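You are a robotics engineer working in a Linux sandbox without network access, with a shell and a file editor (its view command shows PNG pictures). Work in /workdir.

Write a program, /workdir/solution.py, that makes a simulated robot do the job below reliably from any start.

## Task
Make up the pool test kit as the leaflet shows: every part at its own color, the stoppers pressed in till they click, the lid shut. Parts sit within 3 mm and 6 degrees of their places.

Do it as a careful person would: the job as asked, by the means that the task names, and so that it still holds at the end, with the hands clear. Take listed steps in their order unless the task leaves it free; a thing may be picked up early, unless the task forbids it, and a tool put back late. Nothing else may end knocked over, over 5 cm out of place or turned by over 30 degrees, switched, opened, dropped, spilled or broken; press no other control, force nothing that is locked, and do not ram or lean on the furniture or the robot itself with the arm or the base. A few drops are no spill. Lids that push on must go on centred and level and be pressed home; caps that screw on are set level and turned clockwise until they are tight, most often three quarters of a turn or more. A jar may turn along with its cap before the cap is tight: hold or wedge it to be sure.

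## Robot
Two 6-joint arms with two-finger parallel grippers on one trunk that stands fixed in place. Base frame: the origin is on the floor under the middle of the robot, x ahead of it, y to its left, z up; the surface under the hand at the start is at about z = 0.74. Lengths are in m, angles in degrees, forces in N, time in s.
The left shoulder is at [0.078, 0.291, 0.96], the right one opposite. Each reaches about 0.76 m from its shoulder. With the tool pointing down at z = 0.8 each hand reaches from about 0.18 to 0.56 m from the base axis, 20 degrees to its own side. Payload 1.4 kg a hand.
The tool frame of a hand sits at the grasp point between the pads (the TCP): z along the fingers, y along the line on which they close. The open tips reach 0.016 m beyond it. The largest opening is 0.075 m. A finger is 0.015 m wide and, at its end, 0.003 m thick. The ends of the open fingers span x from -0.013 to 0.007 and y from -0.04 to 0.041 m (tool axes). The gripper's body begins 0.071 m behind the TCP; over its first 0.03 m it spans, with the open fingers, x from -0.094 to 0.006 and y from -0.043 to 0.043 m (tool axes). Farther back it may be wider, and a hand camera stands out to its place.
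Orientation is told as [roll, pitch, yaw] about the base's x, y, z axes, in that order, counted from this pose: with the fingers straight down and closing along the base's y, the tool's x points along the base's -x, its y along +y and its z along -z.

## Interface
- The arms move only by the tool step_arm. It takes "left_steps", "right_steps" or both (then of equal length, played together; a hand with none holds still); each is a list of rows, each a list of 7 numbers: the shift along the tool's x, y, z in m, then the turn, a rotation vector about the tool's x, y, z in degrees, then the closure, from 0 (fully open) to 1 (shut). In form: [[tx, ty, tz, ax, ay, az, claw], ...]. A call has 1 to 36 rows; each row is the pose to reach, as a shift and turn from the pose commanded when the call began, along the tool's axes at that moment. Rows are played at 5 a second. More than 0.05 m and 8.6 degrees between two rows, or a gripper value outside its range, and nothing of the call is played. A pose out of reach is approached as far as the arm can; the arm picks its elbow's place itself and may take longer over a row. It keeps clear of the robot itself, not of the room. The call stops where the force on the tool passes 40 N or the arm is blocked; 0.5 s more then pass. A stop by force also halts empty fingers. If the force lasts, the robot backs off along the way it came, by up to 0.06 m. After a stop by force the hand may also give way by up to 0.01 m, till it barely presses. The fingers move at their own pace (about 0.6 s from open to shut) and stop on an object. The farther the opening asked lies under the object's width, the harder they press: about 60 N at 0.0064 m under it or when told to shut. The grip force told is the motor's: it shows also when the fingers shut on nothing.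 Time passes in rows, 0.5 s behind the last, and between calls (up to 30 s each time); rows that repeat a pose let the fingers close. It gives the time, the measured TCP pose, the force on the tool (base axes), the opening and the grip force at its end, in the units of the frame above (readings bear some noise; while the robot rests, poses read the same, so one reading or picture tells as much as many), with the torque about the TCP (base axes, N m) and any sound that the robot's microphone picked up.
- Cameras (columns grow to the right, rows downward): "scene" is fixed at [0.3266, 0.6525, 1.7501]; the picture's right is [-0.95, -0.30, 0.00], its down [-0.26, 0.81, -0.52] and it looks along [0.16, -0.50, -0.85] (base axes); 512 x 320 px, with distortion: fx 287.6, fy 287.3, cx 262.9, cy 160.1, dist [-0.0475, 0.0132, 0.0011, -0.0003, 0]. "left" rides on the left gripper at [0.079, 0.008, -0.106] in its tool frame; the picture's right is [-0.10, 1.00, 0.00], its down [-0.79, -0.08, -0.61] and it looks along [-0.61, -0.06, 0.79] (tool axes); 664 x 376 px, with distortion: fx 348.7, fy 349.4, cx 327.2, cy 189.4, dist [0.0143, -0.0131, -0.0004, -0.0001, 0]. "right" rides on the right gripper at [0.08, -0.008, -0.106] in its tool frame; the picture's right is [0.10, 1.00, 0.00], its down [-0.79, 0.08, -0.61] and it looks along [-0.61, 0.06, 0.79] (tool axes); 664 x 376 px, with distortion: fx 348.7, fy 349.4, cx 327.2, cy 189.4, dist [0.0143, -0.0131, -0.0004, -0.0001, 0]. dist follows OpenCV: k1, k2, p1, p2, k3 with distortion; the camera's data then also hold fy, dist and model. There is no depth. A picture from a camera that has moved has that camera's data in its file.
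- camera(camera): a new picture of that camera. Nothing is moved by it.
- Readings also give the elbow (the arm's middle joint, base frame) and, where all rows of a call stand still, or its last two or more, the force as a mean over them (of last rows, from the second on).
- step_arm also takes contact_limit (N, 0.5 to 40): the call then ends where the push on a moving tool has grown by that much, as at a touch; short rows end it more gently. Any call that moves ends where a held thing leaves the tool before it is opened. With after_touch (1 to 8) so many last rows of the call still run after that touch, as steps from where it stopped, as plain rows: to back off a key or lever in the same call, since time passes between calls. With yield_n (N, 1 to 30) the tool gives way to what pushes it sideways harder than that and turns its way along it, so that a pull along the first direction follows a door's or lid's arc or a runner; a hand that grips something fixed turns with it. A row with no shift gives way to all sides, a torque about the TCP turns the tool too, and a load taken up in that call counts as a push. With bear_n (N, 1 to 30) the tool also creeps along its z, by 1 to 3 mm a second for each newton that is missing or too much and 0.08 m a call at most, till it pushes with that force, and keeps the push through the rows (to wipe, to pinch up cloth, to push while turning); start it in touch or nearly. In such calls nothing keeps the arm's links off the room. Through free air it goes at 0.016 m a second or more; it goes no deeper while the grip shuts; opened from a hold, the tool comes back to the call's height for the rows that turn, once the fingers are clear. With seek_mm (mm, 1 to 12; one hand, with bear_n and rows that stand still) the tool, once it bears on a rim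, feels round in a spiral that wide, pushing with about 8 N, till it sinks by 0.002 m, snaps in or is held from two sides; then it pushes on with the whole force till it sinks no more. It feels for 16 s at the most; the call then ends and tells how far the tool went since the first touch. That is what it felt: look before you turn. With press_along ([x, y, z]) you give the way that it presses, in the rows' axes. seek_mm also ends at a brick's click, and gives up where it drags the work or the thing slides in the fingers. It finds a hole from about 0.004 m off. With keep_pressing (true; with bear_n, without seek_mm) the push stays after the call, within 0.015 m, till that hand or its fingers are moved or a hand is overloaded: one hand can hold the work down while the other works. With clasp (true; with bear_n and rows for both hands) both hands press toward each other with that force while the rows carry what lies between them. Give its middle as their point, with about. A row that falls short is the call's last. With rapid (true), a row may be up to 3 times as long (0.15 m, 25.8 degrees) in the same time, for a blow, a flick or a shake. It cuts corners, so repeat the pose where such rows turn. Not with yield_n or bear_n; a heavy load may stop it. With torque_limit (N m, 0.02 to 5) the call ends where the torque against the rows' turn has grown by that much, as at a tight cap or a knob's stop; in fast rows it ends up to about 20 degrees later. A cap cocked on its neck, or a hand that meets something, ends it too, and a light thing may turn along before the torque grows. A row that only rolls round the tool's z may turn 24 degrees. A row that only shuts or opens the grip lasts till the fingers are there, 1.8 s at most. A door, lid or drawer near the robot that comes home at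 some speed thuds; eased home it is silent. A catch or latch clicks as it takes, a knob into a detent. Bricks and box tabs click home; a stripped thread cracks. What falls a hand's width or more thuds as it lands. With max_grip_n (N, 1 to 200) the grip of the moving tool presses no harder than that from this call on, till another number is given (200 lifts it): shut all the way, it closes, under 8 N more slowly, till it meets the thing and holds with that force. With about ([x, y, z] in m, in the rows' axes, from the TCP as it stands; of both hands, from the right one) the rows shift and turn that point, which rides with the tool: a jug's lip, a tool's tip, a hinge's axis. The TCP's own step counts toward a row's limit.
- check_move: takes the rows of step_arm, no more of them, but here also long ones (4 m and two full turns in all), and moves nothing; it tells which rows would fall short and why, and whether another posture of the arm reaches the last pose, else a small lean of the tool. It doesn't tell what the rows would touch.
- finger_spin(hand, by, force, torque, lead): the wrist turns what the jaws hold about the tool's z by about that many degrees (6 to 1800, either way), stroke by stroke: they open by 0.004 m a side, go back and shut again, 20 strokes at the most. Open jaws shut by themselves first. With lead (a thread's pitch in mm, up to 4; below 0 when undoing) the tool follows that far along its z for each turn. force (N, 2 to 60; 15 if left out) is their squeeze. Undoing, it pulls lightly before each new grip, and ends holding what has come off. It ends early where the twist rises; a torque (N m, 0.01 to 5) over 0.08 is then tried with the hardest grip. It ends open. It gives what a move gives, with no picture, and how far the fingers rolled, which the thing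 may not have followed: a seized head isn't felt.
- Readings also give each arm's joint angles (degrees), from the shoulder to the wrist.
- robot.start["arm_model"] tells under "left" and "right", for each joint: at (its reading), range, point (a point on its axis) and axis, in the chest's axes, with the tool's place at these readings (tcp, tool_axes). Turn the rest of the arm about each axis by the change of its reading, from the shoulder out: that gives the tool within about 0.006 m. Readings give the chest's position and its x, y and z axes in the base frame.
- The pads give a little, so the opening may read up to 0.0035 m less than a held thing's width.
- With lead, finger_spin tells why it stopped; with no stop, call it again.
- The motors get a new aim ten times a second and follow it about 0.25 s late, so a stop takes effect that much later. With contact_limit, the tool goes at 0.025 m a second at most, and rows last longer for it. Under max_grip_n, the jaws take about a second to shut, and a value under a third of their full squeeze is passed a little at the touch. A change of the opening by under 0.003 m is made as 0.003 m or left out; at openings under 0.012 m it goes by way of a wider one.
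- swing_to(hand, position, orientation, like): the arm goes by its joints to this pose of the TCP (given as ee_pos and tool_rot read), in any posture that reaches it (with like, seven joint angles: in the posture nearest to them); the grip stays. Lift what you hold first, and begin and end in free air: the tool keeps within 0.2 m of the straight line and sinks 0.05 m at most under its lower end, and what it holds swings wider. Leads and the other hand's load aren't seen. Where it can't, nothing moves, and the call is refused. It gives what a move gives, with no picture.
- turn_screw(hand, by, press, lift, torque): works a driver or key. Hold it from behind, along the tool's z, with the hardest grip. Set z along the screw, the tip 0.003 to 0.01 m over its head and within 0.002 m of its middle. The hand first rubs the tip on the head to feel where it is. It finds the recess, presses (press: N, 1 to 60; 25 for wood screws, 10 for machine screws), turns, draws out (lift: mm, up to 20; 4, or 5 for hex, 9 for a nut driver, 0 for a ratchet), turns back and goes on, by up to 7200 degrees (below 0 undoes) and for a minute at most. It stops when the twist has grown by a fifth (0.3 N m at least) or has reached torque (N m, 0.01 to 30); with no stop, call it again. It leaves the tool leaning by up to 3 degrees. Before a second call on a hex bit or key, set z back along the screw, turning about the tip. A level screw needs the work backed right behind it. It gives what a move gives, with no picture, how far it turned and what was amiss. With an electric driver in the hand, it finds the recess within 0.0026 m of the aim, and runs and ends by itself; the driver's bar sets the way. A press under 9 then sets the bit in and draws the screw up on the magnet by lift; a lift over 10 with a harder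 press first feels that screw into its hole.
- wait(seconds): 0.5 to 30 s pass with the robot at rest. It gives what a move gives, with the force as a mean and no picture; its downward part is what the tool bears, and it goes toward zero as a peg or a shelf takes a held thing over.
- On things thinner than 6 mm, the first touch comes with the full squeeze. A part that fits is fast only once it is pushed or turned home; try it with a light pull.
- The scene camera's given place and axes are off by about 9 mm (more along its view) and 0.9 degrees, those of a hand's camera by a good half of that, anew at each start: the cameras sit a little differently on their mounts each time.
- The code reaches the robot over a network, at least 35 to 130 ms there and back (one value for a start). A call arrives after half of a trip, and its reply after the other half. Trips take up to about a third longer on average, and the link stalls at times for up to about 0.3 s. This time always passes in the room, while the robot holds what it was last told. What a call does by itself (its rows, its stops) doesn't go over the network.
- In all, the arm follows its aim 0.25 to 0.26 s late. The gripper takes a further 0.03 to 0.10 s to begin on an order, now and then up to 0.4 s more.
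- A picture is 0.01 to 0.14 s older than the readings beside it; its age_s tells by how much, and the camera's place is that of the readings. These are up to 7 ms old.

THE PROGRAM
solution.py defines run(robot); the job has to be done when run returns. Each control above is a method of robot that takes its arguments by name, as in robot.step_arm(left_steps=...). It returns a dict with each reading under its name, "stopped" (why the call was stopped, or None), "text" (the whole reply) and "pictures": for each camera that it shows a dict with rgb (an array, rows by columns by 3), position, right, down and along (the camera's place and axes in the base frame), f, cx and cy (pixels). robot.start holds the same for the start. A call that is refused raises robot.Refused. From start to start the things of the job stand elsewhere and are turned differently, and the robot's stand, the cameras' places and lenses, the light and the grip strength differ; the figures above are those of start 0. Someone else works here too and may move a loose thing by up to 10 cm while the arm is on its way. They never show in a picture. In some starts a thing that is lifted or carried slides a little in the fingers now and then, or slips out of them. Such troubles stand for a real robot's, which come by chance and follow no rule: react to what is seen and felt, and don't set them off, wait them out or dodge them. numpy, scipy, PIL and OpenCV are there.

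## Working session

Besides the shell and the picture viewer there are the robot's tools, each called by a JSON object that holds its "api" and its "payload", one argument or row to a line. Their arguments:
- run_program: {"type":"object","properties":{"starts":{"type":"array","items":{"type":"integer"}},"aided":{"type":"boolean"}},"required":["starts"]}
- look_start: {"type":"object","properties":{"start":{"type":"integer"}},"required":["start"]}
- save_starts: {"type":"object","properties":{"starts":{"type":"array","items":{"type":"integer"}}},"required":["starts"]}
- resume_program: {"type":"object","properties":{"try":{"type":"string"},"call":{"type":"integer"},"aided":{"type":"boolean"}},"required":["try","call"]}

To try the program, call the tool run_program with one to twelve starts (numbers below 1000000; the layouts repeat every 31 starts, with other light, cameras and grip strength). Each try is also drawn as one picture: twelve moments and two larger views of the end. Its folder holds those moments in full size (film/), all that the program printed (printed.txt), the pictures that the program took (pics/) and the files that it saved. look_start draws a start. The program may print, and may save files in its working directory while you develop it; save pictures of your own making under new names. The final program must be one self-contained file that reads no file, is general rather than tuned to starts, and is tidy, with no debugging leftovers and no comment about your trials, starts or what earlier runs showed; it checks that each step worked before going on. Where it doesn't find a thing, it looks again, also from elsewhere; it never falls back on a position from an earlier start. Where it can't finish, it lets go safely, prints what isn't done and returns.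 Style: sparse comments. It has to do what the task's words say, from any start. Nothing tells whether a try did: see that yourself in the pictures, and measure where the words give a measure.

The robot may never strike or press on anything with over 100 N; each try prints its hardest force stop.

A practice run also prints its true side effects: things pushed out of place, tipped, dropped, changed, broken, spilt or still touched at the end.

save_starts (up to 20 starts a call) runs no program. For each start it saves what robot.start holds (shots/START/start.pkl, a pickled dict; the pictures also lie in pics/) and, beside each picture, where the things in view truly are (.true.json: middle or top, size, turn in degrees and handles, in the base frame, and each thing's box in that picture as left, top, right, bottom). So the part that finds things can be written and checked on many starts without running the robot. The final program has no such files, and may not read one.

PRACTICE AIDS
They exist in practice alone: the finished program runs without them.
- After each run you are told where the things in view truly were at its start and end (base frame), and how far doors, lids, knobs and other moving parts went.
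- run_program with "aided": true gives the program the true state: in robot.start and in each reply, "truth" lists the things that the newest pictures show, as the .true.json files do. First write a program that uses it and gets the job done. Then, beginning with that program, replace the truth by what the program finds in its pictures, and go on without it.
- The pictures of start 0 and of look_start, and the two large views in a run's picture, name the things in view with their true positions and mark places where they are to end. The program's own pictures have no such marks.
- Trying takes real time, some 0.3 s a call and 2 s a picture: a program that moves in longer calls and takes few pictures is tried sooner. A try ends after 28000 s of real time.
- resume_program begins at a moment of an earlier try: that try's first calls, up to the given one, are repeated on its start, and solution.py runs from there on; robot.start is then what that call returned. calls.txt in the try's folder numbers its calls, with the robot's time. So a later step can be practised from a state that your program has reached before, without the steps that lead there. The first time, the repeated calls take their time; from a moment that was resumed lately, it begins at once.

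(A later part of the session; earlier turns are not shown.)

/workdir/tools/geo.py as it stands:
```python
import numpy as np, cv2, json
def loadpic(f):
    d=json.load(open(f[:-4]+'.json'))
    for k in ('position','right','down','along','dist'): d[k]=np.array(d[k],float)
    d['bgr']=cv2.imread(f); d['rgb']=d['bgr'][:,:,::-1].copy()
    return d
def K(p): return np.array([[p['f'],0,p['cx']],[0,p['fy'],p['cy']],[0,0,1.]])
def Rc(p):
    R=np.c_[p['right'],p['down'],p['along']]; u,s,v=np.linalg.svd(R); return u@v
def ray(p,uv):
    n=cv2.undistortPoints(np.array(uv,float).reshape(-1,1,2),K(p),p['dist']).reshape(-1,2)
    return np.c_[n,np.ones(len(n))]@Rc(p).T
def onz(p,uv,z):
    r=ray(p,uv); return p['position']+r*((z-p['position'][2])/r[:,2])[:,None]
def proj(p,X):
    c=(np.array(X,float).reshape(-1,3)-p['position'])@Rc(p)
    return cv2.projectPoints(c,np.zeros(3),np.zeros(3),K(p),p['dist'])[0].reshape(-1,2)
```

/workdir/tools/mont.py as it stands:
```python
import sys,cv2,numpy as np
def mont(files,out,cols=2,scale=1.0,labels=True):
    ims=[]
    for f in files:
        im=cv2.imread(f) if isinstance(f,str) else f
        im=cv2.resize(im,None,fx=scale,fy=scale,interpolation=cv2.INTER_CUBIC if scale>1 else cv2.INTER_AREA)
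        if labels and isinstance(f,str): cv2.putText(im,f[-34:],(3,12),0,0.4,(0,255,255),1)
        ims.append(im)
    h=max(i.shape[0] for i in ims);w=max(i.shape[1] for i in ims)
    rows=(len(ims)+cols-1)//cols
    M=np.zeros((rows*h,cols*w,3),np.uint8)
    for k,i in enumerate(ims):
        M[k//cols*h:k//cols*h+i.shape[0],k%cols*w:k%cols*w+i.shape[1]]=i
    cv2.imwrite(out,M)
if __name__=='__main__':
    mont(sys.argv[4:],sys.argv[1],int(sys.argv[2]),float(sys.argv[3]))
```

```bash
cd /workdir
cat > tools/kin.py <<'E'
import numpy as np
from scipy.spatial.transform import Rotation as Rot
DOWN=np.diag([-1.,1,-1])
SIDE={'left':1,'right':-1}
def rot(v): return Rot.from_rotvec(v).as_matrix()
def rpy(r,p,y): return Rot.from_euler('xyz',[r,p,y],degrees=True).as_matrix()@DOWN
def torpy(R): return Rot.from_matrix(R@DOWN).as_euler('xyz',degrees=True)
def pose(R,p):
    T=np.eye(4);T[:3,:3]=R;T[:3,3]=p;return T
def inv(T): return pose(T[:3,:3].T,-T[:3,:3].T@T[:3,3])
AX=np.array([[0,0,1],[0,1,0],[0,1,0],[0,1,0],[0,0,1],[1,0,0.]])
PT=np.array([[.06,0,0],[.08,0,0],[.08,0,.264],[.325,0,.324],[.399,0,.324],[.399,0,.324]])
T0=pose(np.array([[0,0,1],[0,1,0],[-1,0,0.]]),[.5653,0,.28])
LO=np.radians([-140,-88,-88,-88,-88,-118]);HI=np.radians([140,118,85,88,88,118])
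def fromread(h,a):
    s=SIDE[h]; return np.radians([-s*a[0],a[1],a[3]-90,a[4],s*(a[5]-90),-s*a[6]])
def fk(h,q,links=False):
    T=pose(np.eye(3),[0,.3*SIDE[h],.96]);L=[]
    for a,p,x in zip(AX,PT,q):
        R=rot(a*x);T=T@pose(R,p-R@p);L.append(T)
    return (T@T0,L) if links else T@T0
def ik(h,T):
    x,z=T[:3,0],T[:3,2]
    w=T[:3,3]-.1663*z-.044*x-[.06,.3*SIDE[h],.96]
    q1=np.arctan2(w[1],w[0]);e=np.array([np.cos(q1),np.sin(q1),0]);n=np.array([-e[1],e[0],0])
    pitch=np.arctan2(-z[2],z@e);q5=np.arcsin(z@n)
    r=w@e-.02-.074*np.cos(pitch);v=w[2]+.074*np.sin(pitch)
    a,b=.264,np.hypot(.245,.06);d=np.hypot(r,v)
    c=(a*a+d*d-b*b)/(2*a*d)
    if abs(c)>1: return None
    q2=np.arctan2(r,v)-np.arccos(c)
    q23=np.arctan2(-(v-a*np.cos(q2)),r-a*np.sin(q2))+np.arctan2(.06,.245)
    up=np.sin(pitch)*e+np.array([0,0,np.cos(pitch)])
    q6=np.arctan2(T[:3,1]@up,-x@up)
    return np.array([q1,q2,q23-q2,pitch-q23,q5,q6])
def ok(q,m=3): return q is not None and (q>LO+np.radians(m)).all() and (q<HI-np.radians(m)).all()
E
python3 - <<'E'
import sys; sys.path.insert(0,'tools')
from kin import *
np.set_printoptions(precision=4,suppress=True,linewidth=160)
for h,a in (('left',[-18.6, 40.5, 0.0, 62.3, 38.3, 79.0, -13.7]),('right',[19.7, 46.4, 0.0, 46.4, 85.4, 89.8, 18.9])):
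    q=fromread(h,a);T=fk(h,q);print(T[:3,3],torpy(T[:3,:3]),np.degrees(q),np.degrees(ik(h,T)))
for z in (.76,.82,.88,.92,.96):
    print(z,[ (p,[round(r,2) for r in np.arange(.1,.9,.01) if ok(ik('left',pose(rpy(0,p,0),[r+.06,.3,z])))][::1][0],[round(r,2) for r in np.arange(.1,.9,.01) if ok(ik('left',pose(rpy(0,p,0),[r+.06,.3,z])))][-1]) for p in (0,-10,-20,-30,-45,-60)].__repr__().replace('np.float64',''))
E
cat > solution.py <<'E'
import sys; sys.path.insert(0,'/workdir/tools')
from kin import *
import pickle
def run(robot):
    log=[]
    rng=np.random.default_rng(1)
    def rd(r,h): return pose(rpy(*r[h+'_tool_rot']),r[h+'_ee_pos'])
    def swing(h,T):
        return robot.swing_to(hand=h,position=T[:3,3].tolist(),orientation=torpy(T[:3,:3]).tolist())
    def snap(h,tag,cmd=None):
        r=robot.wait(seconds=0.5)
        p=robot.camera(camera=h)['pictures'][h]
        log.append(dict(h=h,tag=tag,r={k:v for k,v in r.items() if k!='pictures'},pic=p,cmd=cmd))
    centre=np.array([.52,.095,.77])
    park={'left':pose(rpy(0,-10,0),[.3,.4,1.0]),'right':pose(rpy(0,-10,0),[.3,-.4,1.0])}
    for h in ('left','right'):
        n=0;last=None;cands=[]
        while len(cands)<22:
            yaw=rng.uniform(-80,60) if h=='left' else rng.uniform(-10,100)
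            R=Rot.from_euler('xyz',[rng.uniform(-12,12),rng.uniform(-35,10),yaw],degrees=True).as_matrix()@DOWN
            p=np.array([rng.uniform(.3,.5),rng.uniform(-.12,.3),rng.uniform(.87,1.0)])
            T=pose(R,p)
            if not ok(ik(h,T),5): continue
            c=R.T@(centre-p)-[.079,0,-.106]
            al=c@[-.61,0,.79];dn=c@[-.79,0,-.61]/al;rt=c[1]/al
            body=[p+R@[x,y,-.08] for x in(-.1,.01) for y in (-.06,.06)]
            if max(b[0] for b in body)>.54 or min(b[2] for b in body)<.86: continue
            if -.36<dn<-.12 and abs(rt)<.4: cands.append((yaw,T))
        cands.sort(key=lambda c:c[0])
        for y,T in cands[::2]+cands[1::2][::-1]:
            try: swing(h,T)
            except robot.Refused as e:
                print('refused',e); continue
            snap(h,'case',T)
        swing(h,park[h])
    pickle.dump(log,open('log.pkl','wb'))
    h='left'
    r=swing(h,pose(rpy(0,-20,0),[.42,.2,.93]))
    def show(t,r): print(t,r['time_s'],r[h+'_ee_pos'],r[h+'_tool_rot'],r[h+'_contact_force'],r[h+'_joint angles'])
    show('swing',r)
    for i in range(3): show('wait',robot.wait(seconds=.5))
    for ax in (1,0,2):
        for d in (.001,.001,.001,.001,-.001,-.001,-.001,-.001,.005,-.005,.02,-.02):
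            row=[0]*7;row[ax]=d
            show(f'{ax} {d}',robot.step_arm(left_steps=[row]))
        show('wait',robot.wait(seconds=1))
E
```

```text
[0.5982 0.4584 0.952 ] [  0.3341 -40.1857   0.8828] [ 18.6  40.5 -27.7  38.3 -11.   13.7] [ 18.6  40.5 -27.7  38.3 -11.   13.7]
[ 0.4549 -0.1429  0.9486] [ 0.7724 -1.6381  0.7921] [ 19.7  46.4 -43.6  85.4   0.2  18.9] [ 19.7  46.4 -43.6  85.4   0.2  18.9]
0.76 [(0, (0.1), (0.49)), (-10, (0.11), (0.53)), (-20, (0.16), (0.57)), (-30, (0.2), (0.61)), (-45, (0.26), (0.67)), (-60, (0.33), (0.72))]
0.82 [(0, (0.1), (0.48)), (-10, (0.1), (0.52)), (-20, (0.1), (0.56)), (-30, (0.15), (0.61)), (-45, (0.24), (0.67)), (-60, (0.31), (0.72))]
0.88 [(0, (0.1), (0.45)), (-10, (0.1), (0.5)), (-20, (0.1), (0.55)), (-30, (0.1), (0.59)), (-45, (0.13), (0.66)), (-60, (0.27), (0.71))]
0.92 [(0, (0.1), (0.43)), (-10, (0.1), (0.49)), (-20, (0.1), (0.53)), (-30, (0.1), (0.58)), (-45, (0.11), (0.64)), (-60, (0.18), (0.7))]
0.96 [(0, (0.1), (0.39)), (-10, (0.1), (0.46)), (-20, (0.1), (0.51)), (-30, (0.1), (0.56)), (-45, (0.1), (0.63)), (-60, (0.16), (0.69))]
```

{"api": "run_program", "payload": {
  "starts": [0]
}}

```text
start 0: the program ran to its end; ended at 136 s after 177 calls; force stops 0; side effects: none; picture: runs/004_start0/film.png
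truly, at the start (base frame, m): green reagent bottle middle [0.336, 0.347, 0.782], turned 141.0 degrees; red reagent bottle middle [0.437, 0.454, 0.782], turned -66.0 degrees; purple reagent bottle middle [0.326, 0.143, 0.782], turned 30.0 degrees; yellow reagent bottle middle [0.492, 0.375, 0.782], turned 167.0 degrees; black reagent bottle middle [0.593, 0.447, 0.782], turned -20.0 degrees; blue reagent bottle middle [0.448, 0.316, 0.782], turned 129.0 degrees; pink reagent bottle middle [0.429, 0.523, 0.782], turned 13.0 degrees; orange reagent bottle middle [0.607, 0.551, 0.782], turned -2.0 degrees; large brown reagent bottle middle [0.438, -0.341, 0.788], turned 107.0 degrees; large white reagent bottle middle [0.675, -0.304, 0.788], turned -121.0 degrees; twin comparator block middle [0.691, -0.116, 0.78], turned -106.0 degrees; red color slide middle [0.505, -0.119, 0.79], turned -114.0 degrees; yellow color slide middle [0.526, -0.074, 0.79], turned -114.0 degrees; sample tube middle [0.343, -0.269, 0.778], turned 119.0 degrees; stirrer middle [0.486, -0.166, 0.792], turned -114.0 degrees; red stopper middle [0.389, -0.051, 0.751], turned 92.0 degrees
truly, at the end (base frame, m): green reagent bottle middle [0.336, 0.347, 0.782], turned 141.0 degrees; red reagent bottle middle [0.437, 0.454, 0.782], turned -66.0 degrees; purple reagent bottle middle [0.326, 0.143, 0.782], turned 30.0 degrees; yellow reagent bottle middle [0.492, 0.375, 0.782], turned 167.0 degrees; black reagent bottle middle [0.593, 0.447, 0.782], turned -20.0 degrees; blue reagent bottle middle [0.448, 0.316, 0.782], turned 129.0 degrees; pink reagent bottle middle [0.429, 0.523, 0.782], turned 13.0 degrees; orange reagent bottle middle [0.607, 0.551, 0.782], turned -2.0 degrees; large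 brown reagent bottle middle [0.438, -0.341, 0.788], turned 107.0 degrees; large white reagent bottle middle [0.675, -0.304, 0.788], turned -121.0 degrees; twin comparator block middle [0.691, -0.116, 0.78], turned -106.0 degrees; red color slide middle [0.505, -0.119, 0.79], turned -114.0 degrees; yellow color slide middle [0.526, -0.074, 0.79], turned -114.0 degrees; sample tube middle [0.343, -0.269, 0.778], turned 119.0 degrees; stirrer middle [0.486, -0.166, 0.792], turned -114.0 degrees; red stopper middle [0.389, -0.051, 0.751], turned 92.0 degrees
, 0.0, 100.6, 46.5, 95.2, 15.0]
0 -0.001 118.8 [0.4169, 0.201, 0.9295] [-0.1, -19.9, -0.2] [-1.2, 1.5, -1.3] [16.1, 13.9, 0.0, 100.3, 46.5, 95.2, 15.0]
0 -0.001 119.6 [0.4178, 0.2021, 0.9294] [-0.1, -19.9, -0.1] [-6.8, 1.6, -2.0] [15.9, 13.9, 0.0, 100.2, 46.6, 95.2, 14.9]
0 -0.001 120.4 [0.4191, 0.2007, 0.9305] [-0.2, -20.1, -0.1] [-2.2, 0.9, -0.7] [16.0, 14.1, 0.0, 99.8, 46.6, 95.2, 15.0]
0 0.005 121.1 [0.4156, 0.2011, 0.9271] [0.0, -19.6, -0.2] [3.3, -0.7, 0.1] [16.1, 13.9, 0.0, 100.7, 46.5, 95.2, 15.1]
0 -0.005 121.9 [0.4188, 0.1998, 0.9311] [-0.2, -20.1, -0.1] [-6.3, 2.5, -2.4] [16.2, 14.1, 0.0, 99.6, 46.9, 95.3, 15.1]
0 0.02 122.6 [0.4004, 0.2003, 0.9237] [0.0, -19.5, -0.2] [2.8, 1.1, 2.3] [17.0, 11.2, 0.0, 104.9, 45.3, 95.6, 15.9]
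0 -0.02 123.4 [0.4185, 0.1988, 0.9321] [-0.2, -20.3, 0.0] [-4.0, 0.4, -1.0] [16.4, 13.9, 0.0, 99.7, 46.9, 95.4, 15.4]
wait 124.9 [0.4186, 0.1988, 0.9322] [-0.2, -20.3, 0.0] [-2.5, -0.5, -1.0] [16.4, 13.9, 0.0, 99.7, 46.8, 95.5, 15.4]
2 0.001 125.7 [0.4189, 0.1991, 0.9309] [-0.1, -20.1, 0.0] [-3.0, 1.4, -0.2] [16.3, 14.2, 0.0, 99.7, 46.8, 95.5, 15.4]
2 0.001 126.5 [0.4189, 0.1994, 0.9309] [-0.1, -20.1, 0.0] [-1.0, -0.8, 0.1] [16.3, 14.1, 0.0, 99.7, 46.8, 95.5, 15.4]
2 0.001 127.2 [0.4192, 0.1988, 0.9289] [0.0, -20.0, -0.1] [0.2, 0.6, 3.9] [16.4, 14.4, 0.0, 99.7, 46.6, 95.5, 15.4]
2 0.001 128.0 [0.42, 0.1993, 0.9286] [0.0, -20.0, 0.0] [-0.5, 0.6, 1.7] [16.3, 14.5, 0.0, 99.7, 46.5, 95.5, 15.4]
2 -0.001 128.8 [0.42, 0.1993, 0.9286] [0.0, -20.0, 0.0] [-0.9, -0.7, 0.5] [16.3, 14.5, 0.0, 99.7, 46.5, 95.5, 15.4]
2 -0.001 129.5 [0.42, 0.1994, 0.9288] [0.0, -20.0, 0.0] [0.1, -0.7, 1.2] [16.3, 14.5, 0.0, 99.7, 46.5, 95.5, 15.3]
2 -0.001 130.3 [0.4199, 0.1995, 0.9288] [0.0, -20.0, 0.0] [-0.5, 0.1, -0.7] [16.3, 14.5, 0.0, 99.7, 46.5, 95.5, 15.3]
2 -0.001 131.0 [0.4196, 0.1999, 0.9289] [0.0, -19.9, 0.0] [-2.6, -0.6, -1.0] [16.2, 14.5, 0.0, 99.6, 46.7, 95.5, 15.3]
2 0.005 131.8 [0.4219, 0.1995, 0.927] [-0.1, -20.1, 0.1] [-1.1, -0.3, 0.2] [16.2, 14.9, 0.0, 99.6, 46.1, 95.5, 15.3]
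2 -0.005 132.6 [0.4192, 0.1994, 0.927] [0.1, -19.6, -0.1] [1.9, -0.9, 0.5] [16.3, 14.8, 0.0, 99.6, 46.7, 95.5, 15.3]
2 0.02 133.3 [0.4267, 0.1985, 0.9136] [-0.1, -20.2, 0.0] [-1.2, -0.2, 1.2] [16.1, 16.5, 0.0, 100.7, 43.4, 95.5, 15.2]
2 -0.02 134.1 [0.4179, 0.1999, 0.9243] [0.2, -19.4, -0.2] [2.8, -0.8, 0.0] [16.3, 14.9, 0.0, 100.1, 46.3, 95.5, 15.2]
wait 135.6 [0.4184, 0.2004, 0.9239] [0.2, -19.3, -0.1] [0.2, -0.9, 0.0] [16.2, 14.9, 0.0, 100.1, 46.3, 95.5, 15.2]
```

```bash
cd /workdir; cut -c1-62 runs/004_start0/printed.txt | head -32; python3 - <<'E'
import sys; sys.path.insert(0,'tools')
from mont import *
import pickle
log=pickle.load(open('runs/004_start0/log.pkl','rb'))
print(len(log))
mont([l['pic']['rgb'][:,:,::-1] for l in log[::3]],'v/a.png',4,0.6)
E
```

```text
swing 100.5 [0.4198, 0.1996, 0.9324] [-0.2, -20.2, -0.2] [-7.0
wait 101.5 [0.4197, 0.1989, 0.9324] [-0.2, -20.2, -0.3] [-2.2,
wait 102.6 [0.4197, 0.1989, 0.9324] [-0.2, -20.2, -0.3] [-1.3,
wait 103.6 [0.4197, 0.1989, 0.9324] [-0.2, -20.2, -0.3] [-2.2,
1 0.001 104.4 [0.4198, 0.1995, 0.9325] [-0.2, -20.2, -0.2] [4.
1 0.001 105.1 [0.4197, 0.2005, 0.9321] [-0.2, -20.1, -0.1] [0.
1 0.001 105.9 [0.4197, 0.2005, 0.932] [-0.2, -20.1, -0.1] [1.2
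1 0.001 106.6 [0.419, 0.2016, 0.9308] [-0.1, -19.9, 0.0] [0.6,
1 -0.001 107.4 [0.419, 0.2016, 0.9308] [-0.1, -19.9, 0.0] [0.5
1 -0.001 108.2 [0.419, 0.2014, 0.9308] [-0.1, -19.9, 0.0] [0.7
1 -0.001 108.9 [0.4189, 0.2009, 0.9308] [-0.1, -19.9, -0.1] [0
1 -0.001 109.7 [0.4186, 0.2004, 0.9301] [-0.1, -19.9, -0.2] [-
1 0.005 110.4 [0.4186, 0.2042, 0.9291] [0.1, -19.7, -0.1] [-1.
1 -0.005 111.2 [0.4196, 0.201, 0.9304] [0.0, -19.9, -0.1] [-2.
1 0.02 112.0 [0.4194, 0.2212, 0.9273] [0.3, -19.5, 0.0] [4.2, 
1 -0.02 112.7 [0.4178, 0.2025, 0.9298] [-0.1, -20.0, -0.1] [-2
wait 114.3 [0.4178, 0.2024, 0.9299] [-0.1, -20.0, -0.2] [-1.6,
0 0.001 115.1 [0.4178, 0.2019, 0.9309] [-0.1, -20.1, -0.1] [2.
0 0.001 115.8 [0.4175, 0.2016, 0.93] [-0.1, -20.0, -0.2] [0.4,
0 0.001 116.6 [0.4164, 0.2011, 0.9291] [-0.1, -19.8, -0.2] [1.
0 0.001 117.3 [0.4154, 0.2011, 0.928] [-0.1, -19.7, -0.2] [0.8
0 -0.001 118.1 [0.4156, 0.2012, 0.9281] [-0.1, -19.7, -0.2] [-
0 -0.001 118.8 [0.4169, 0.201, 0.9295] [-0.1, -19.9, -0.2] [-1
0 -0.001 119.6 [0.4178, 0.2021, 0.9294] [-0.1, -19.9, -0.1] [-
0 -0.001 120.4 [0.4191, 0.2007, 0.9305] [-0.2, -20.1, -0.1] [-
0 0.005 121.1 [0.4156, 0.2011, 0.9271] [0.0, -19.6, -0.2] [3.3
0 -0.005 121.9 [0.4188, 0.1998, 0.9311] [-0.2, -20.1, -0.1] [-
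0 0.02 122.6 [0.4004, 0.2003, 0.9237] [0.0, -19.5, -0.2] [2.8,
0 -0.02 123.4 [0.4185, 0.1988, 0.9321] [-0.2, -20.3, 0.0] [-4.
wait 124.9 [0.4186, 0.1988, 0.9322] [-0.2, -20.3, 0.0] [-2.5, 
2 0.001 125.7 [0.4189, 0.1991, 0.9309] [-0.1, -20.1, 0.0] [-3.
2 0.001 126.5 [0.4189, 0.1994, 0.9309] [-0.1, -20.1, 0.0] [-1.
44
```

View /workdir/v/a.png

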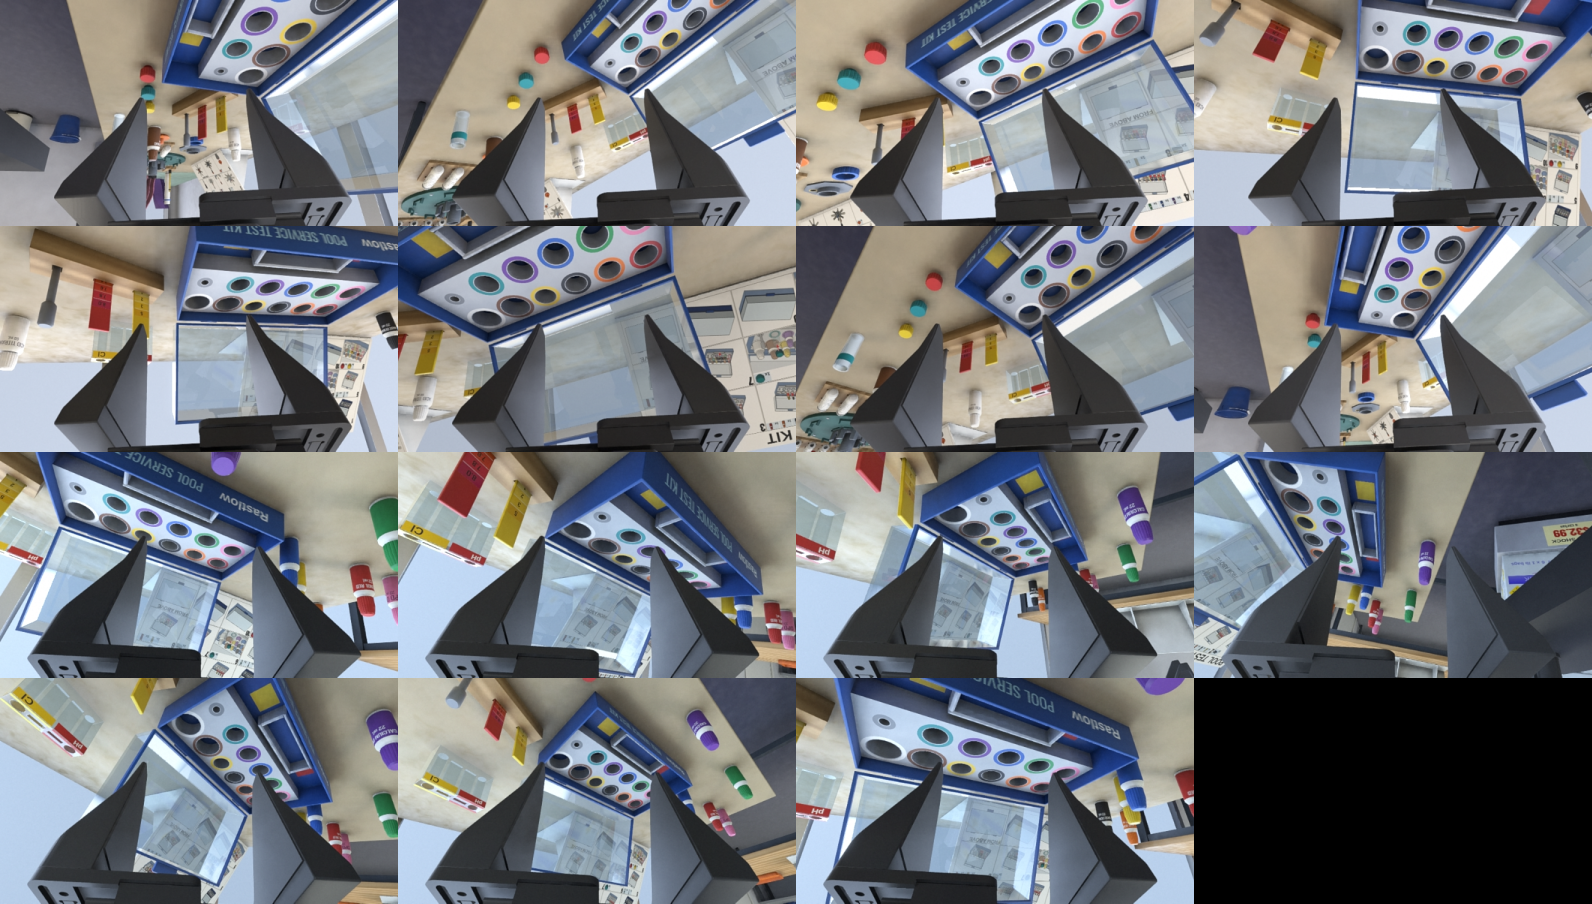

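```bash
cd /workdir; cat > tools/ringfit.py <<'E'
import sys; sys.path.insert(0,'/workdir/tools')
from geo import *; from kin import *
import pickle
from scipy.optimize import least_squares
from scipy.ndimage import map_coordinates
np.set_printoptions(precision=4,suppress=True,linewidth=170)
NAMES='grey teal purple blue green pink white brown yellow black orange red'.split()
def camT(p): return pose(Rc(p),p['position'])
def pj(p,T,X,fs=1):
    c=(X-T[:3,3])@T[:3,:3]; n=c[:,:2]/c[:,2:]; r2=(n**2).sum(1)[:,None]; d=p['dist']
    return n*(1+d[0]*r2+d[1]*r2*r2)*[p['f']*fs,p['fy']*fs]+[p['cx'],p['cy']]
def dT(v): return pose(rot(v[3:6]),v[:3])
def samp(im,uv):
    s=uv.shape[:-1]; m=uv.reshape(1,-1,2).astype(np.float32)
    o=[cv2.remap(im,m[:,i:i+30000],None,cv2.INTER_LINEAR,borderMode=cv2.BORDER_REPLICATE)[0] for i in range(0,m.shape[1],30000)]
    return np.concatenate(o).reshape(s+im.shape[2:])
def rect(p,T,z,x0,x1,y0,y1,res=.001):
    xs=np.arange(x0,x1,res);ys=np.arange(y0,y1,res)
    X=np.stack(np.broadcast_arrays(xs[:,None],ys[None],z),-1)
    uv=pj(p,T,X.reshape(-1,3)).reshape(len(xs),len(ys),2).astype(np.float32)
    return cv2.remap(p['rgb'],uv,None,cv2.INTER_LINEAR)
E
python3 - <<'E'
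import sys; sys.path.insert(0,'tools')
from ringfit import *
p=loadpic('runs/003_start0/pics/016_left.png')
uv=np.array([(468,247),(585,233),(695,226),(808,214),(924,200),(1043,187),(498,343),(605,333),(705,330),(807,319),(911,310),(1017,299)])/2
X=onz(p,uv,.77);print(X)
log=pickle.load(open('runs/004_start0/log.pkl','rb'))
from mont import mont
mont([rect(l['pic'],camT(l['pic']),.77,.38,.62,-.1,.3)[:,:,::-1] for l in log[::4]],'v/a.png',4,1)
E
```

```text
[[0.494  0.0106 0.77  ]
 [0.4926 0.0595 0.77  ]
 [0.494  0.1039 0.77  ]
 [0.4934 0.1486 0.77  ]
 [0.4922 0.193  0.77  ]
 [0.4915 0.2373 0.77  ]
 [0.5424 0.011  0.77  ]
 [0.5417 0.0602 0.77  ]
 [0.5444 0.1047 0.77  ]
 [0.543  0.1495 0.77  ]
 [0.5428 0.194  0.77  ]
 [0.5417 0.2379 0.77  ]]
```

View /workdir/v/a.png

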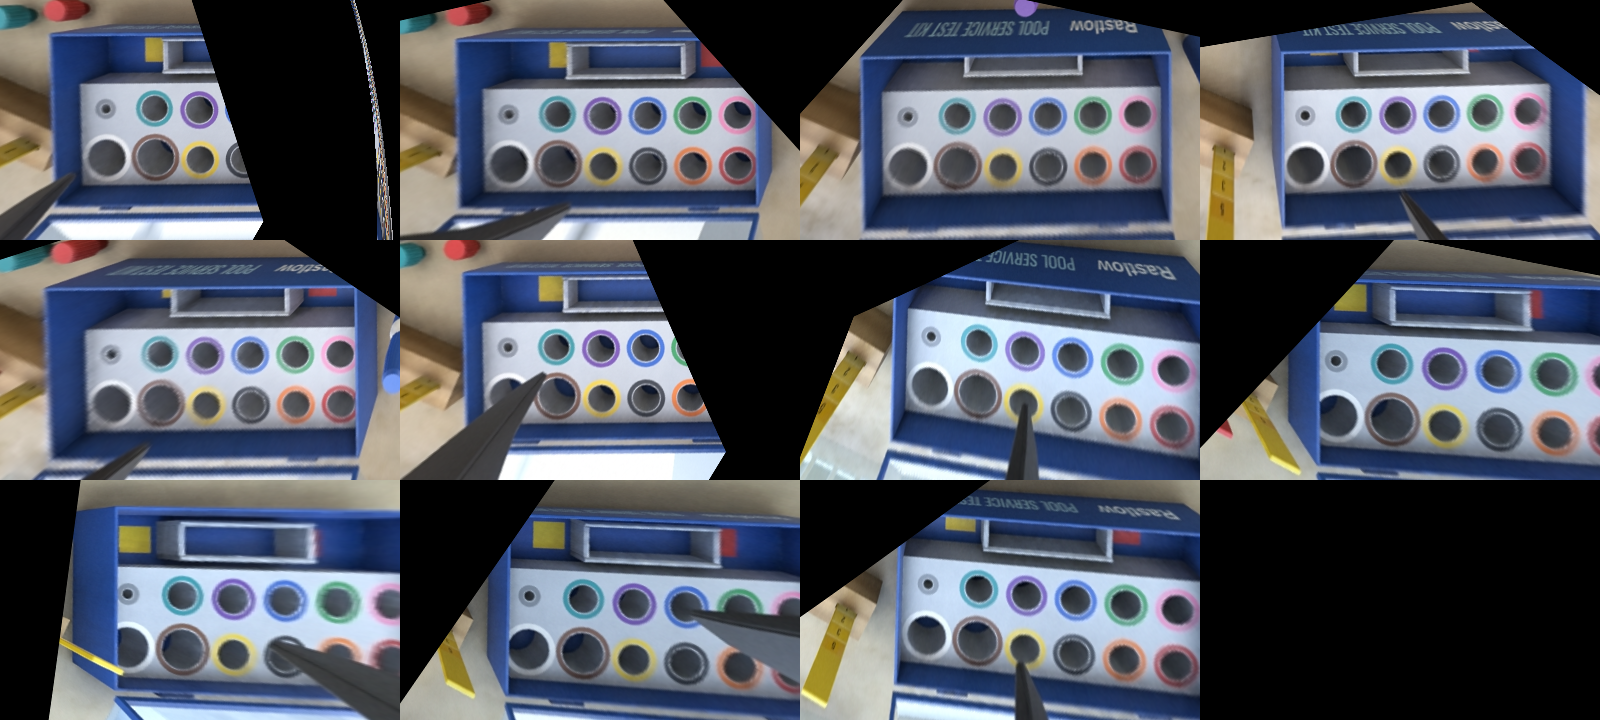

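```bash
cd /workdir; python3 - <<'E'
import sys; sys.path.insert(0,'tools')
from ringfit import *
p=loadpic('runs/003_start0/pics/016_left.png')
uv=np.array([(468,247),(585,233),(695,226),(808,214),(924,200),(1043,187),(498,343),(605,333),(705,330),(807,319),(911,310),(1017,299)])/2
X=onz(p,uv,.77);T=camT(p)
im=p['rgb'].astype(np.float32)
a=np.linspace(0,2*np.pi,60,endpoint=False);rs=np.arange(2,28,1.)/1000
for n,c in zip(NAMES,X):
    P=c+rs[:,None,None]*np.c_[np.cos(a),np.sin(a),0*a]
    v=np.median(samp(im,pj(p,T,P.reshape(-1,3)).reshape(len(rs),-1,2)),1)
    k={'grey':6,'white':20,'brown':20}.get(n,15)
    print(n,v[k],v.mean(1).astype(int))
cv2.imwrite('v/a.png',rect(p,T,.77,.40,.60,-.06,.30,.00025)[:,:,::-1])
E
```

```text
grey [146.4644 152.9761 166.7158] [ 41  49  78 163 171 156 155 156 179 207 209 209 209 209 209 209 210 209 210 210 210 210 209 208 205 196]
teal [ 81.9429 160.7642 173.2656] [ 27  30  34  38  46  50  55  59  63  67  89 160 169 141 138 138 168 215 220 219 219 219 219 218 218 217]
purple [132.3652  97.9844 187.3242] [ 26  31  34  37  40  44  53  58  62  65  66 105 182 156 139 139 141 187 224 223 221 221 221 221 220 217]
blue [ 84.1152 125.4497 219.0566] [ 29  32  35  39  45  51  55  60  66  70  73 100 186 160 143 142 148 197 226 226 224 224 225 224 223 222]
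green [ 91.5723 174.8164 125.752 ] [ 49  50  53  54  54  55  58  63  68  72  74 108 165 152 131 130 139 191 226 228 228 228 227 228 225 225]
pink [244.7822 159.5781 202.0479] [ 58  58  58  59  60  62  63  66  69  73  74 112 169 203 202 202 201 205 214 216 216 215 216 215 205 181]
white [203.9702 206.1118 212.9189] [ 38  39  41  45  49  52  54  55  58  62  62  59  59  58  58  69  79 156 199 210 207 199 183 164 140 130]
brown [125.1074  97.6016  91.4258] [ 34  38  40  44  47  49  51  54  57  59  61  64  66  68  69  79 119 140 113 107 104 114 174 201 207 207]
yellow [229.5664 200.6416  96.5234] [ 47  47  47  49  51  56  59  62  65  67  73  98 152 183 177 175 179 187 194 193 188 185 182 171 164 154]
black [79.4243 79.8301 87.8818] [ 49  50  50  52  57  62  64  66  62  58  67  79 109  95  86  82  83 105 174 204 203 202 200 196 190 189]
orange [228.3516 142.5547 100.3286] [ 55  55  56  58  60  61  63  66  69  70  78 103 142 160 156 157 163 180 199 206 206 207 204 197 179 167]
red [167.0005  78.2188  84.0991] [ 56  56  57  58  59  61  62  64  65  66  69  96 129 129 113 109 115 143 164 164 160 156 153 149 144 137]
```

View /workdir/v/a.png

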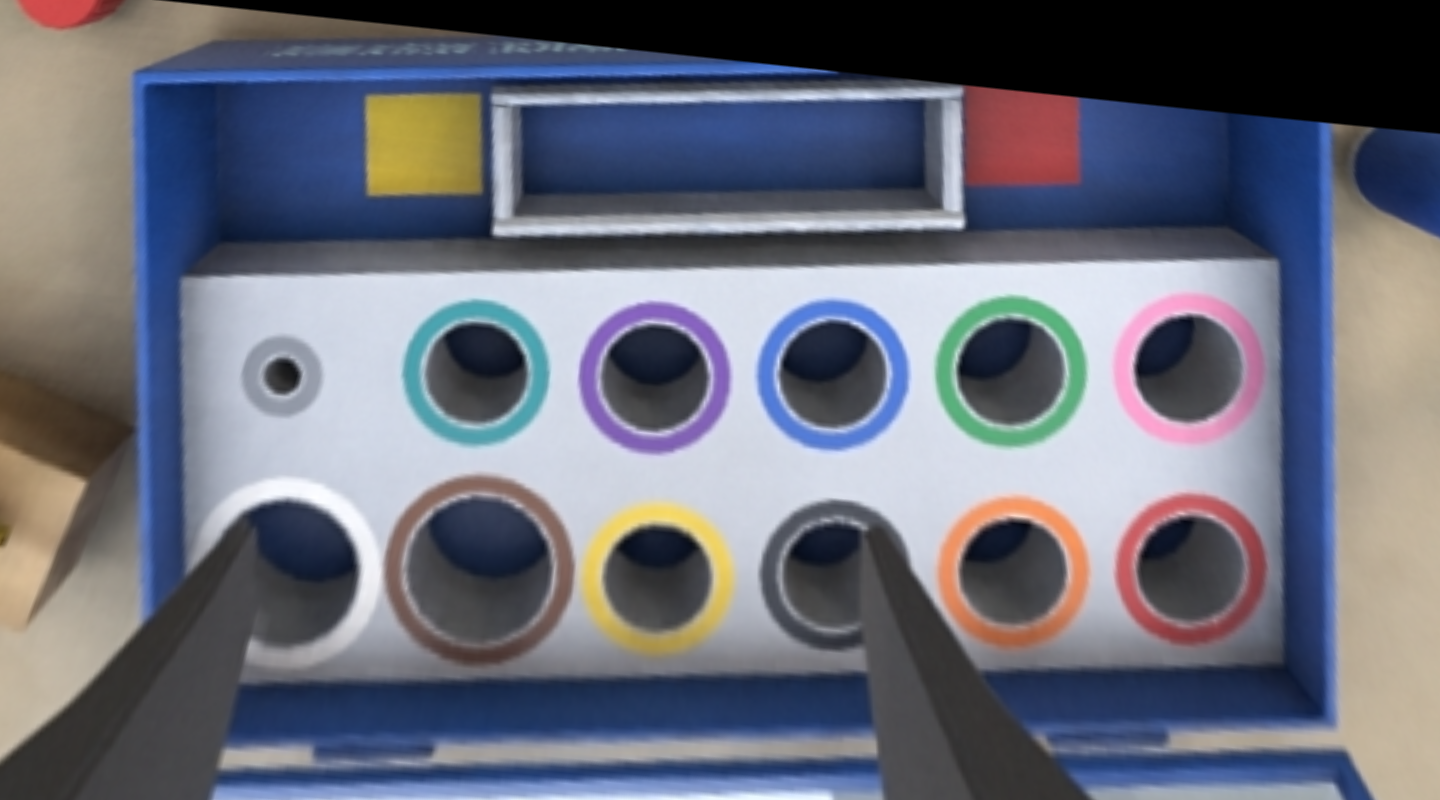

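```bash
cd /workdir; cat >> tools/ringfit.py <<'E'
RC=np.array([[0,-.114],[0,-.065],[0,-.02],[0,.025],[0,.07],[0,.115],[.05,-.114],[.05,-.065],[.05,-.02],[.05,.025],[.05,.07],[.05,.115]])
RO=np.array([.0098,.0183]+[.0188]*4+[.0238,.0238]+[.0188]*4)
COL=np.array([[146,153,167],[82,161,173],[132,98,187],[84,125,219],[92,175,126],[245,160,202],[235,235,240],[135,105,98],[240,210,100],[80,80,88],[235,147,103],[205,92,100]],float)
PL=np.array([212,217,230.])
LC=np.log(COL+12)-np.log(PL+12)
def logim(rgb): return np.log(rgb.astype(np.float32)+12)
def annulus(a,b,res):
    n=int(b/res)+2;y,x=np.mgrid[-n:n+1,-n:n+1]*res;r=np.hypot(x,y)
    k=np.clip((r-a)/res+.5,0,1)*np.clip((b-r)/res+.5,0,1);return (k/k.sum()).astype(np.float32)
def findrings(p,T,box,z=.77,res=.0015):
    L=logim(rect(p,T,z,*box,res))
    best=np.full((12,)+L.shape[:2],-9.)
    for s in (.88,1,1.13):
        A=cv2.filter2D(L,-1,annulus(.0145*s,.018*s,res));B=cv2.filter2D(L,-1,annulus(.0205*s,.024*s,res));C=cv2.filter2D(L,-1,annulus(-1,.011*s,res))
        D=A-B;ch=D-D.mean(2,keepdims=True);dark=np.clip((B-C).mean(2)/.7,0,1)
        for k in (1,2,3,4,5,8,10,11):
            e=LC[k]-LC[k].mean();n=np.linalg.norm(e);e=e/n
            a=ch@e;o=np.linalg.norm(ch-a[...,None]*e,axis=2)
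            best[k]=np.maximum(best[k],np.minimum((a-o)/n,1)*dark)
    c=[]
    for k in (1,2,3,4,5,8,10,11):
        m=best[k].astype(np.float32)
        for _ in range(3):
            i,j=np.unravel_index(m.argmax(),m.shape)
            if m[i,j]<.15:break
            c.append((k,box[0]+i*res,box[2]+j*res,m[i,j]));cv2.circle(m,(int(j),int(i)),15,0,-1)
    if len(c)<3: return None
    c=np.array(c);k=c[:,0].astype(int);w=c[:,1]+1j*c[:,2];m=RC[k]@[1,1j]
    top=(0,None)
    for a in range(len(c)):
        for b in range(a):
            if k[a]==k[b]:continue
            s=(w[a]-w[b])/(m[a]-m[b])
            if not .75<abs(s)<1.3 or abs(np.angle(s))>.8: continue
            e=abs(w[a]+s*(m-m[a])-w);inl=e<.009
            sc=(c[inl,3]*(1-e[inl]/.018)).sum()
            if sc>top[0]: top=(sc,inl)
    if top[1] is None or top[1].sum()<3: return None
    i=top[1]
    return k[i],pj(p,T,np.c_[c[i,1:3],np.full(i.sum(),z)])
def ringedges(p,L,T,w=4,n=28,RC=RC,RO=RO,fs=1):
    a=np.linspace(0,2*np.pi,n,endpoint=False);u=np.c_[np.cos(a),np.sin(a)]
    ks=np.repeat([0,1,2,3,4,5,7,8,9,10,11],n);U=np.tile(u,(11,1))
    f=lambda xy:pj(p,T,np.c_[xy,np.zeros(len(xy))],fs)
    P=RC[ks]+RO[ks,None]*U;uv=f(P);t=f(P+1e-4*U[:,::-1]*[-1,1])-uv;o=f(P+1e-3*U)-uv
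    N=t[:,::-1]*[-1,1];N/=np.linalg.norm(N,axis=1)[:,None];N*=np.sign((N*o).sum(1))[:,None]
    s=np.arange(-w-1.5,w+1.6,.25);V=samp(L,uv[:,None]+N[:,None]*s[:,None])
    e=-LC[ks];e=e-.6*e.mean(1,keepdims=True)*(ks[:,None]%9!=0);e=e/(e*-LC[ks]).sum(1)[:,None]
    v=(V*e[:,None]).sum(2);g=v[:,6:]-v[:,:-6];sg=s[3:-3]
    i=(g*np.exp(-.5*(sg/w)**2))[:,2:-2].argmax(1)+2;r=np.arange(len(i))
    win=np.clip(i[:,None]+np.arange(-4,5),0,g.shape[1]-1);gw=g[r[:,None],win];gw=np.clip(gw-.5*g[r,i][:,None],1e-9,None)
    d=(gw*sg[win]).sum(1)/gw.sum(1)
    good=(g[r,i]>.2)&(g[r,i]<1.5)&(uv>4).all(1)&(uv<[659,371]).all(1)&((N*o).sum(1)>.35)
    return ks[good],U[good],(uv+N*d[:,None])[good],N[good],(N*o).sum(1)[good]
def solve(p,T0,box=(.3,.7,-.25,.4)):
    r=findrings(p,T0,box)
    if r is None: return None
    k,uv=r
    W=onz(p,uv,.77);s=np.polyfit(RC[k]@[1,1j],W[:,:2]@[1,1j],1)
    C=pose(rot([0,0,np.angle(s[0])]),[s[1].real,s[1].imag,.77]);T=inv(C)@T0
    X=np.c_[RC[k],np.zeros(len(k))]
    v=least_squares(lambda v:np.r_[(pj(p,T@dT(v),X)-uv).ravel(),v/[.02,.02,.02,.08,.08,.08]],np.zeros(6)).x;T=T@dT(v)
    L=p['rgb'].astype(np.float32);L=logim(L)
    for w in (5,3,2,1.5):
        ks,U,uv,N,sc=ringedges(p,L,T,w)
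        X=np.c_[RC[ks]+RO[ks,None]*U,np.zeros(len(ks))]
        s=least_squares(lambda v:((pj(p,T@dT(v),X)-uv)*N).sum(1),np.zeros(6),loss='cauchy',f_scale=w/5);T=T@dT(s.x)
    return T,(ks,U,uv,N,sc),s.fun
E
python3 - <<'E'
import sys; sys.path.insert(0,'tools')
from ringfit import *
log=pickle.load(open('runs/004_start0/log.pkl','rb'))
out=[]
for i,l in enumerate(log):
    r=solve(l['pic'],camT(l['pic']))
    if r is None: print(i,'none');continue
    T,e,res=r;C=camT(l['pic'])@inv(T)
    print(i,l['h'],len(res),(abs(res)<.6).sum(),'%.2f'%np.median(abs(res)),C[:3,3],Rot.from_matrix(C[:3,:3]).as_rotvec(degrees=True).round(1))
    l['T']=T;l['e']=e;l['res']=res;out.append(l)
pickle.dump(out,open('v/fit0.pkl','wb'))
E
```

```text
0 left 152 109 0.33 [0.4891 0.1196 0.771 ] [ 0.4  1.5 -0.7]
1 left 167 129 0.29 [0.488  0.1187 0.7723] [ 0.8  1.7 -0.7]
2 left 179 122 0.37 [0.4897 0.1172 0.7702] [ 0.6  1.4 -0.4]
3 left 188 162 0.24 [0.4896 0.1183 0.7708] [0.6 1.  0.2]
4 left 307 246 0.18 [0.4947 0.123  0.7711] [0.4 0.  0.4]
5 left 303 249 0.20 [0.49   0.1195 0.7682] [-0.  -0.4  0.5]
6 left 282 224 0.30 [0.4937 0.118  0.7682] [-0.3 -0.2  0.1]
7 left 306 272 0.21 [0.4936 0.1257 0.7714] [0.  0.2 0.4]
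8 left 308 270 0.21 [0.4949 0.1225 0.7706] [-0.3 -0.2  0.2]
9 left 308 239 0.28 [0.4942 0.1182 0.769 ] [-1.  -0.7 -0.4]
10 left 303 249 0.26 [0.496  0.1233 0.7687] [-0.4 -0.4  0.1]
11 left 303 273 0.19 [0.4933 0.1242 0.7701] [-0.7 -0.6 -0.2]
12 left 306 259 0.23 [0.4954 0.1184 0.7686] [-0.9 -0.4 -0.3]
13 left 259 176 0.33 [0.4955 0.1176 0.7687] [-1.  -1.  -0.6]
14 left 288 219 0.24 [0.4973 0.1207 0.7682] [-0.5 -0.5  0.3]
15 left 278 210 0.25 [0.4976 0.1205 0.7691] [-0.2 -0.2  0.3]
16 left 292 238 0.17 [0.4945 0.1251 0.7704] [0.  0.3 0.4]
17 left 306 280 0.18 [0.4885 0.1215 0.7709] [0.2 0.4 0.1]
18 left 196 132 0.35 [0.4899 0.1181 0.7707] [1.  1.3 0. ]
19 left 223 182 0.30 [0.4891 0.1194 0.7707] [ 0.7  1.1 -0. ]
20 left 216 161 0.35 [0.4878 0.1202 0.7697] [ 0.7  1.1 -0. ]
21 left 194 146 0.29 [0.4897 0.121  0.7724] [ 0.9  1.2 -0.2]
22 right 287 242 0.26 [0.4871 0.1404 0.7828] [ 3.9 -1.3 -2.3]
23 right 308 257 0.24 [0.4907 0.1396 0.7925] [ 3.3 -1.8 -2.1]
24 right 304 268 0.25 [0.4801 0.1444 0.7792] [ 4.5 -0.5 -2. ]
25 right 291 249 0.21 [0.4906 0.133  0.7943] [ 3.  -1.6 -2.1]
26 right 272 236 0.21 [0.4872 0.1388 0.7944] [ 3.8 -1.5 -2.1]
27 right 208 151 0.29 [0.4882 0.1323 0.79  ] [ 3.6 -1.4 -2.2]
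28 right 307 253 0.26 [0.4924 0.134  0.794 ] [ 2.9 -2.  -1.9]
29 right 288 241 0.21 [0.4843 0.1353 0.7904] [ 3.8 -0.8 -2.1]
30 right 266 221 0.25 [0.4888 0.13   0.7902] [ 2.6 -1.5 -1.8]
31 right 307 262 0.22 [0.49   0.1343 0.7934] [ 2.9 -1.7 -2.2]
32 right 247 205 0.26 [0.493  0.1224 0.7898] [ 1.6 -1.4 -2. ]
33 right 247 192 0.27 [0.4882 0.1289 0.7911] [ 3.  -1.1 -2.4]
34 right 211 148 0.33 [0.4863 0.1321 0.7884] [ 2.4 -1.5 -2.5]
35 right 265 218 0.25 [0.494  0.1276 0.7934] [ 2.4 -1.8 -2. ]
36 right 262 201 0.27 [0.4919 0.1336 0.7903] [ 2.9 -2.  -2.5]
37 right 308 268 0.22 [0.4808 0.1389 0.7816] [ 4.4 -0.6 -2.1]
38 right 297 241 0.26 [0.488  0.1334 0.7909] [ 2.8 -1.5 -1.8]
39 right 291 262 0.19 [0.4909 0.1339 0.7922] [ 2.7 -1.8 -2.2]
40 right 306 269 0.22 [0.4824 0.1412 0.7843] [ 4.  -0.9 -2.3]
41 right 295 233 0.17 [0.4888 0.1426 0.7878] [ 3.3 -1.6 -1.7]
42 right 293 233 0.29 [0.4823 0.141  0.7847] [ 4.1 -1.  -1.9]
43 right 308 274 0.20 [0.4905 0.1412 0.7911] [ 3.5 -1.7 -2.3]
```

```bash
cd /workdir; cat > tools/ba1.py <<'E'
from ringfit import *
from scipy.sparse import lil_matrix
D=pickle.load(open('v/fit0.pkl','rb'))
n=len(D)
def unpack(x):
    rc=RC+x[:24].reshape(12,2);ro=RO+x[24:36];return rc,ro
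def f(x,split=False):
    rc,ro=unpack(x);R=[]
    for i,l in enumerate(D):
        ks,U,uv,N,sc=l['e'];o=36+(0 if l['h']=='left' else 5)
        p=dict(l['pic']);p['cx']+=x[o+1];p['cy']+=x[o+2];p['dist']=p['dist']+[x[o+4],0,0,0,0]
        X=np.c_[rc[ks]+ro[ks,None]*U,np.zeros(len(ks))]
        R.append(((pj(p,l['T']@dT(x[46+6*i:52+6*i]),X,1+x[o])-uv)*N).sum(1)+x[o+3])
    if split: return R
    return np.concatenate(R+[x[[4,5,10,11]]*1e6,x[:36]*10])
m=len(f(np.zeros(46+6*n)));S=lil_matrix((m,46+6*n));S[:,:46]=1;o=0
for i,l in enumerate(D):
    k=len(l['res']);S[o:o+k,46+6*i:52+6*i]=1;o+=k
x=np.zeros(46+6*n)
from scipy.optimize._numdiff import approx_derivative
for it in range(8):
    r=f(x);J=approx_derivative(f,x,method='2-point',abs_step=1e-7,sparsity=S).toarray();w=1/(1+(r/.4)**2);w[-40:]=1
    H=J.T@(J*w[:,None]);x-=np.linalg.solve(H,J.T@(w*r))
rc,ro=unpack(x);print((rc*1000).T.round(2),(ro*1000).round(2),x[36:46],np.sqrt(np.diag(np.linalg.inv(H)))[36:46]*.3,np.median(abs(r)))
E
cd tools; sed -i "s#'v/fit0#'/workdir/v/fit0#" ba1.py; time python3 ba1.py
```

```text
[[  -1.87   -1.9     0.     -0.03   -0.03   -0.     50.     47.93   50.7    50.76   50.78   50.74]
 [-113.99  -65.03  -20.     25.     70.    115.   -114.    -65.12  -20.08   24.94   69.92  114.91]] [10.1  18.23 18.95 18.92 18.93 19.08 23.8  23.79 18.88 18.88 18.93 18.89] [ 0.0003 -0.0981  0.0193  0.0138  0.0007  0.0015  0.0846 -0.0925  0.0232  0.0012] [0.0026 0.3131 1.1295 0.0127 0.0008 0.0025 0.3191 1.2798 0.0104 0.0012] 0.07132790066617226
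real	0m2.454s
user	0m3.419s
sys	0m0.208s
```

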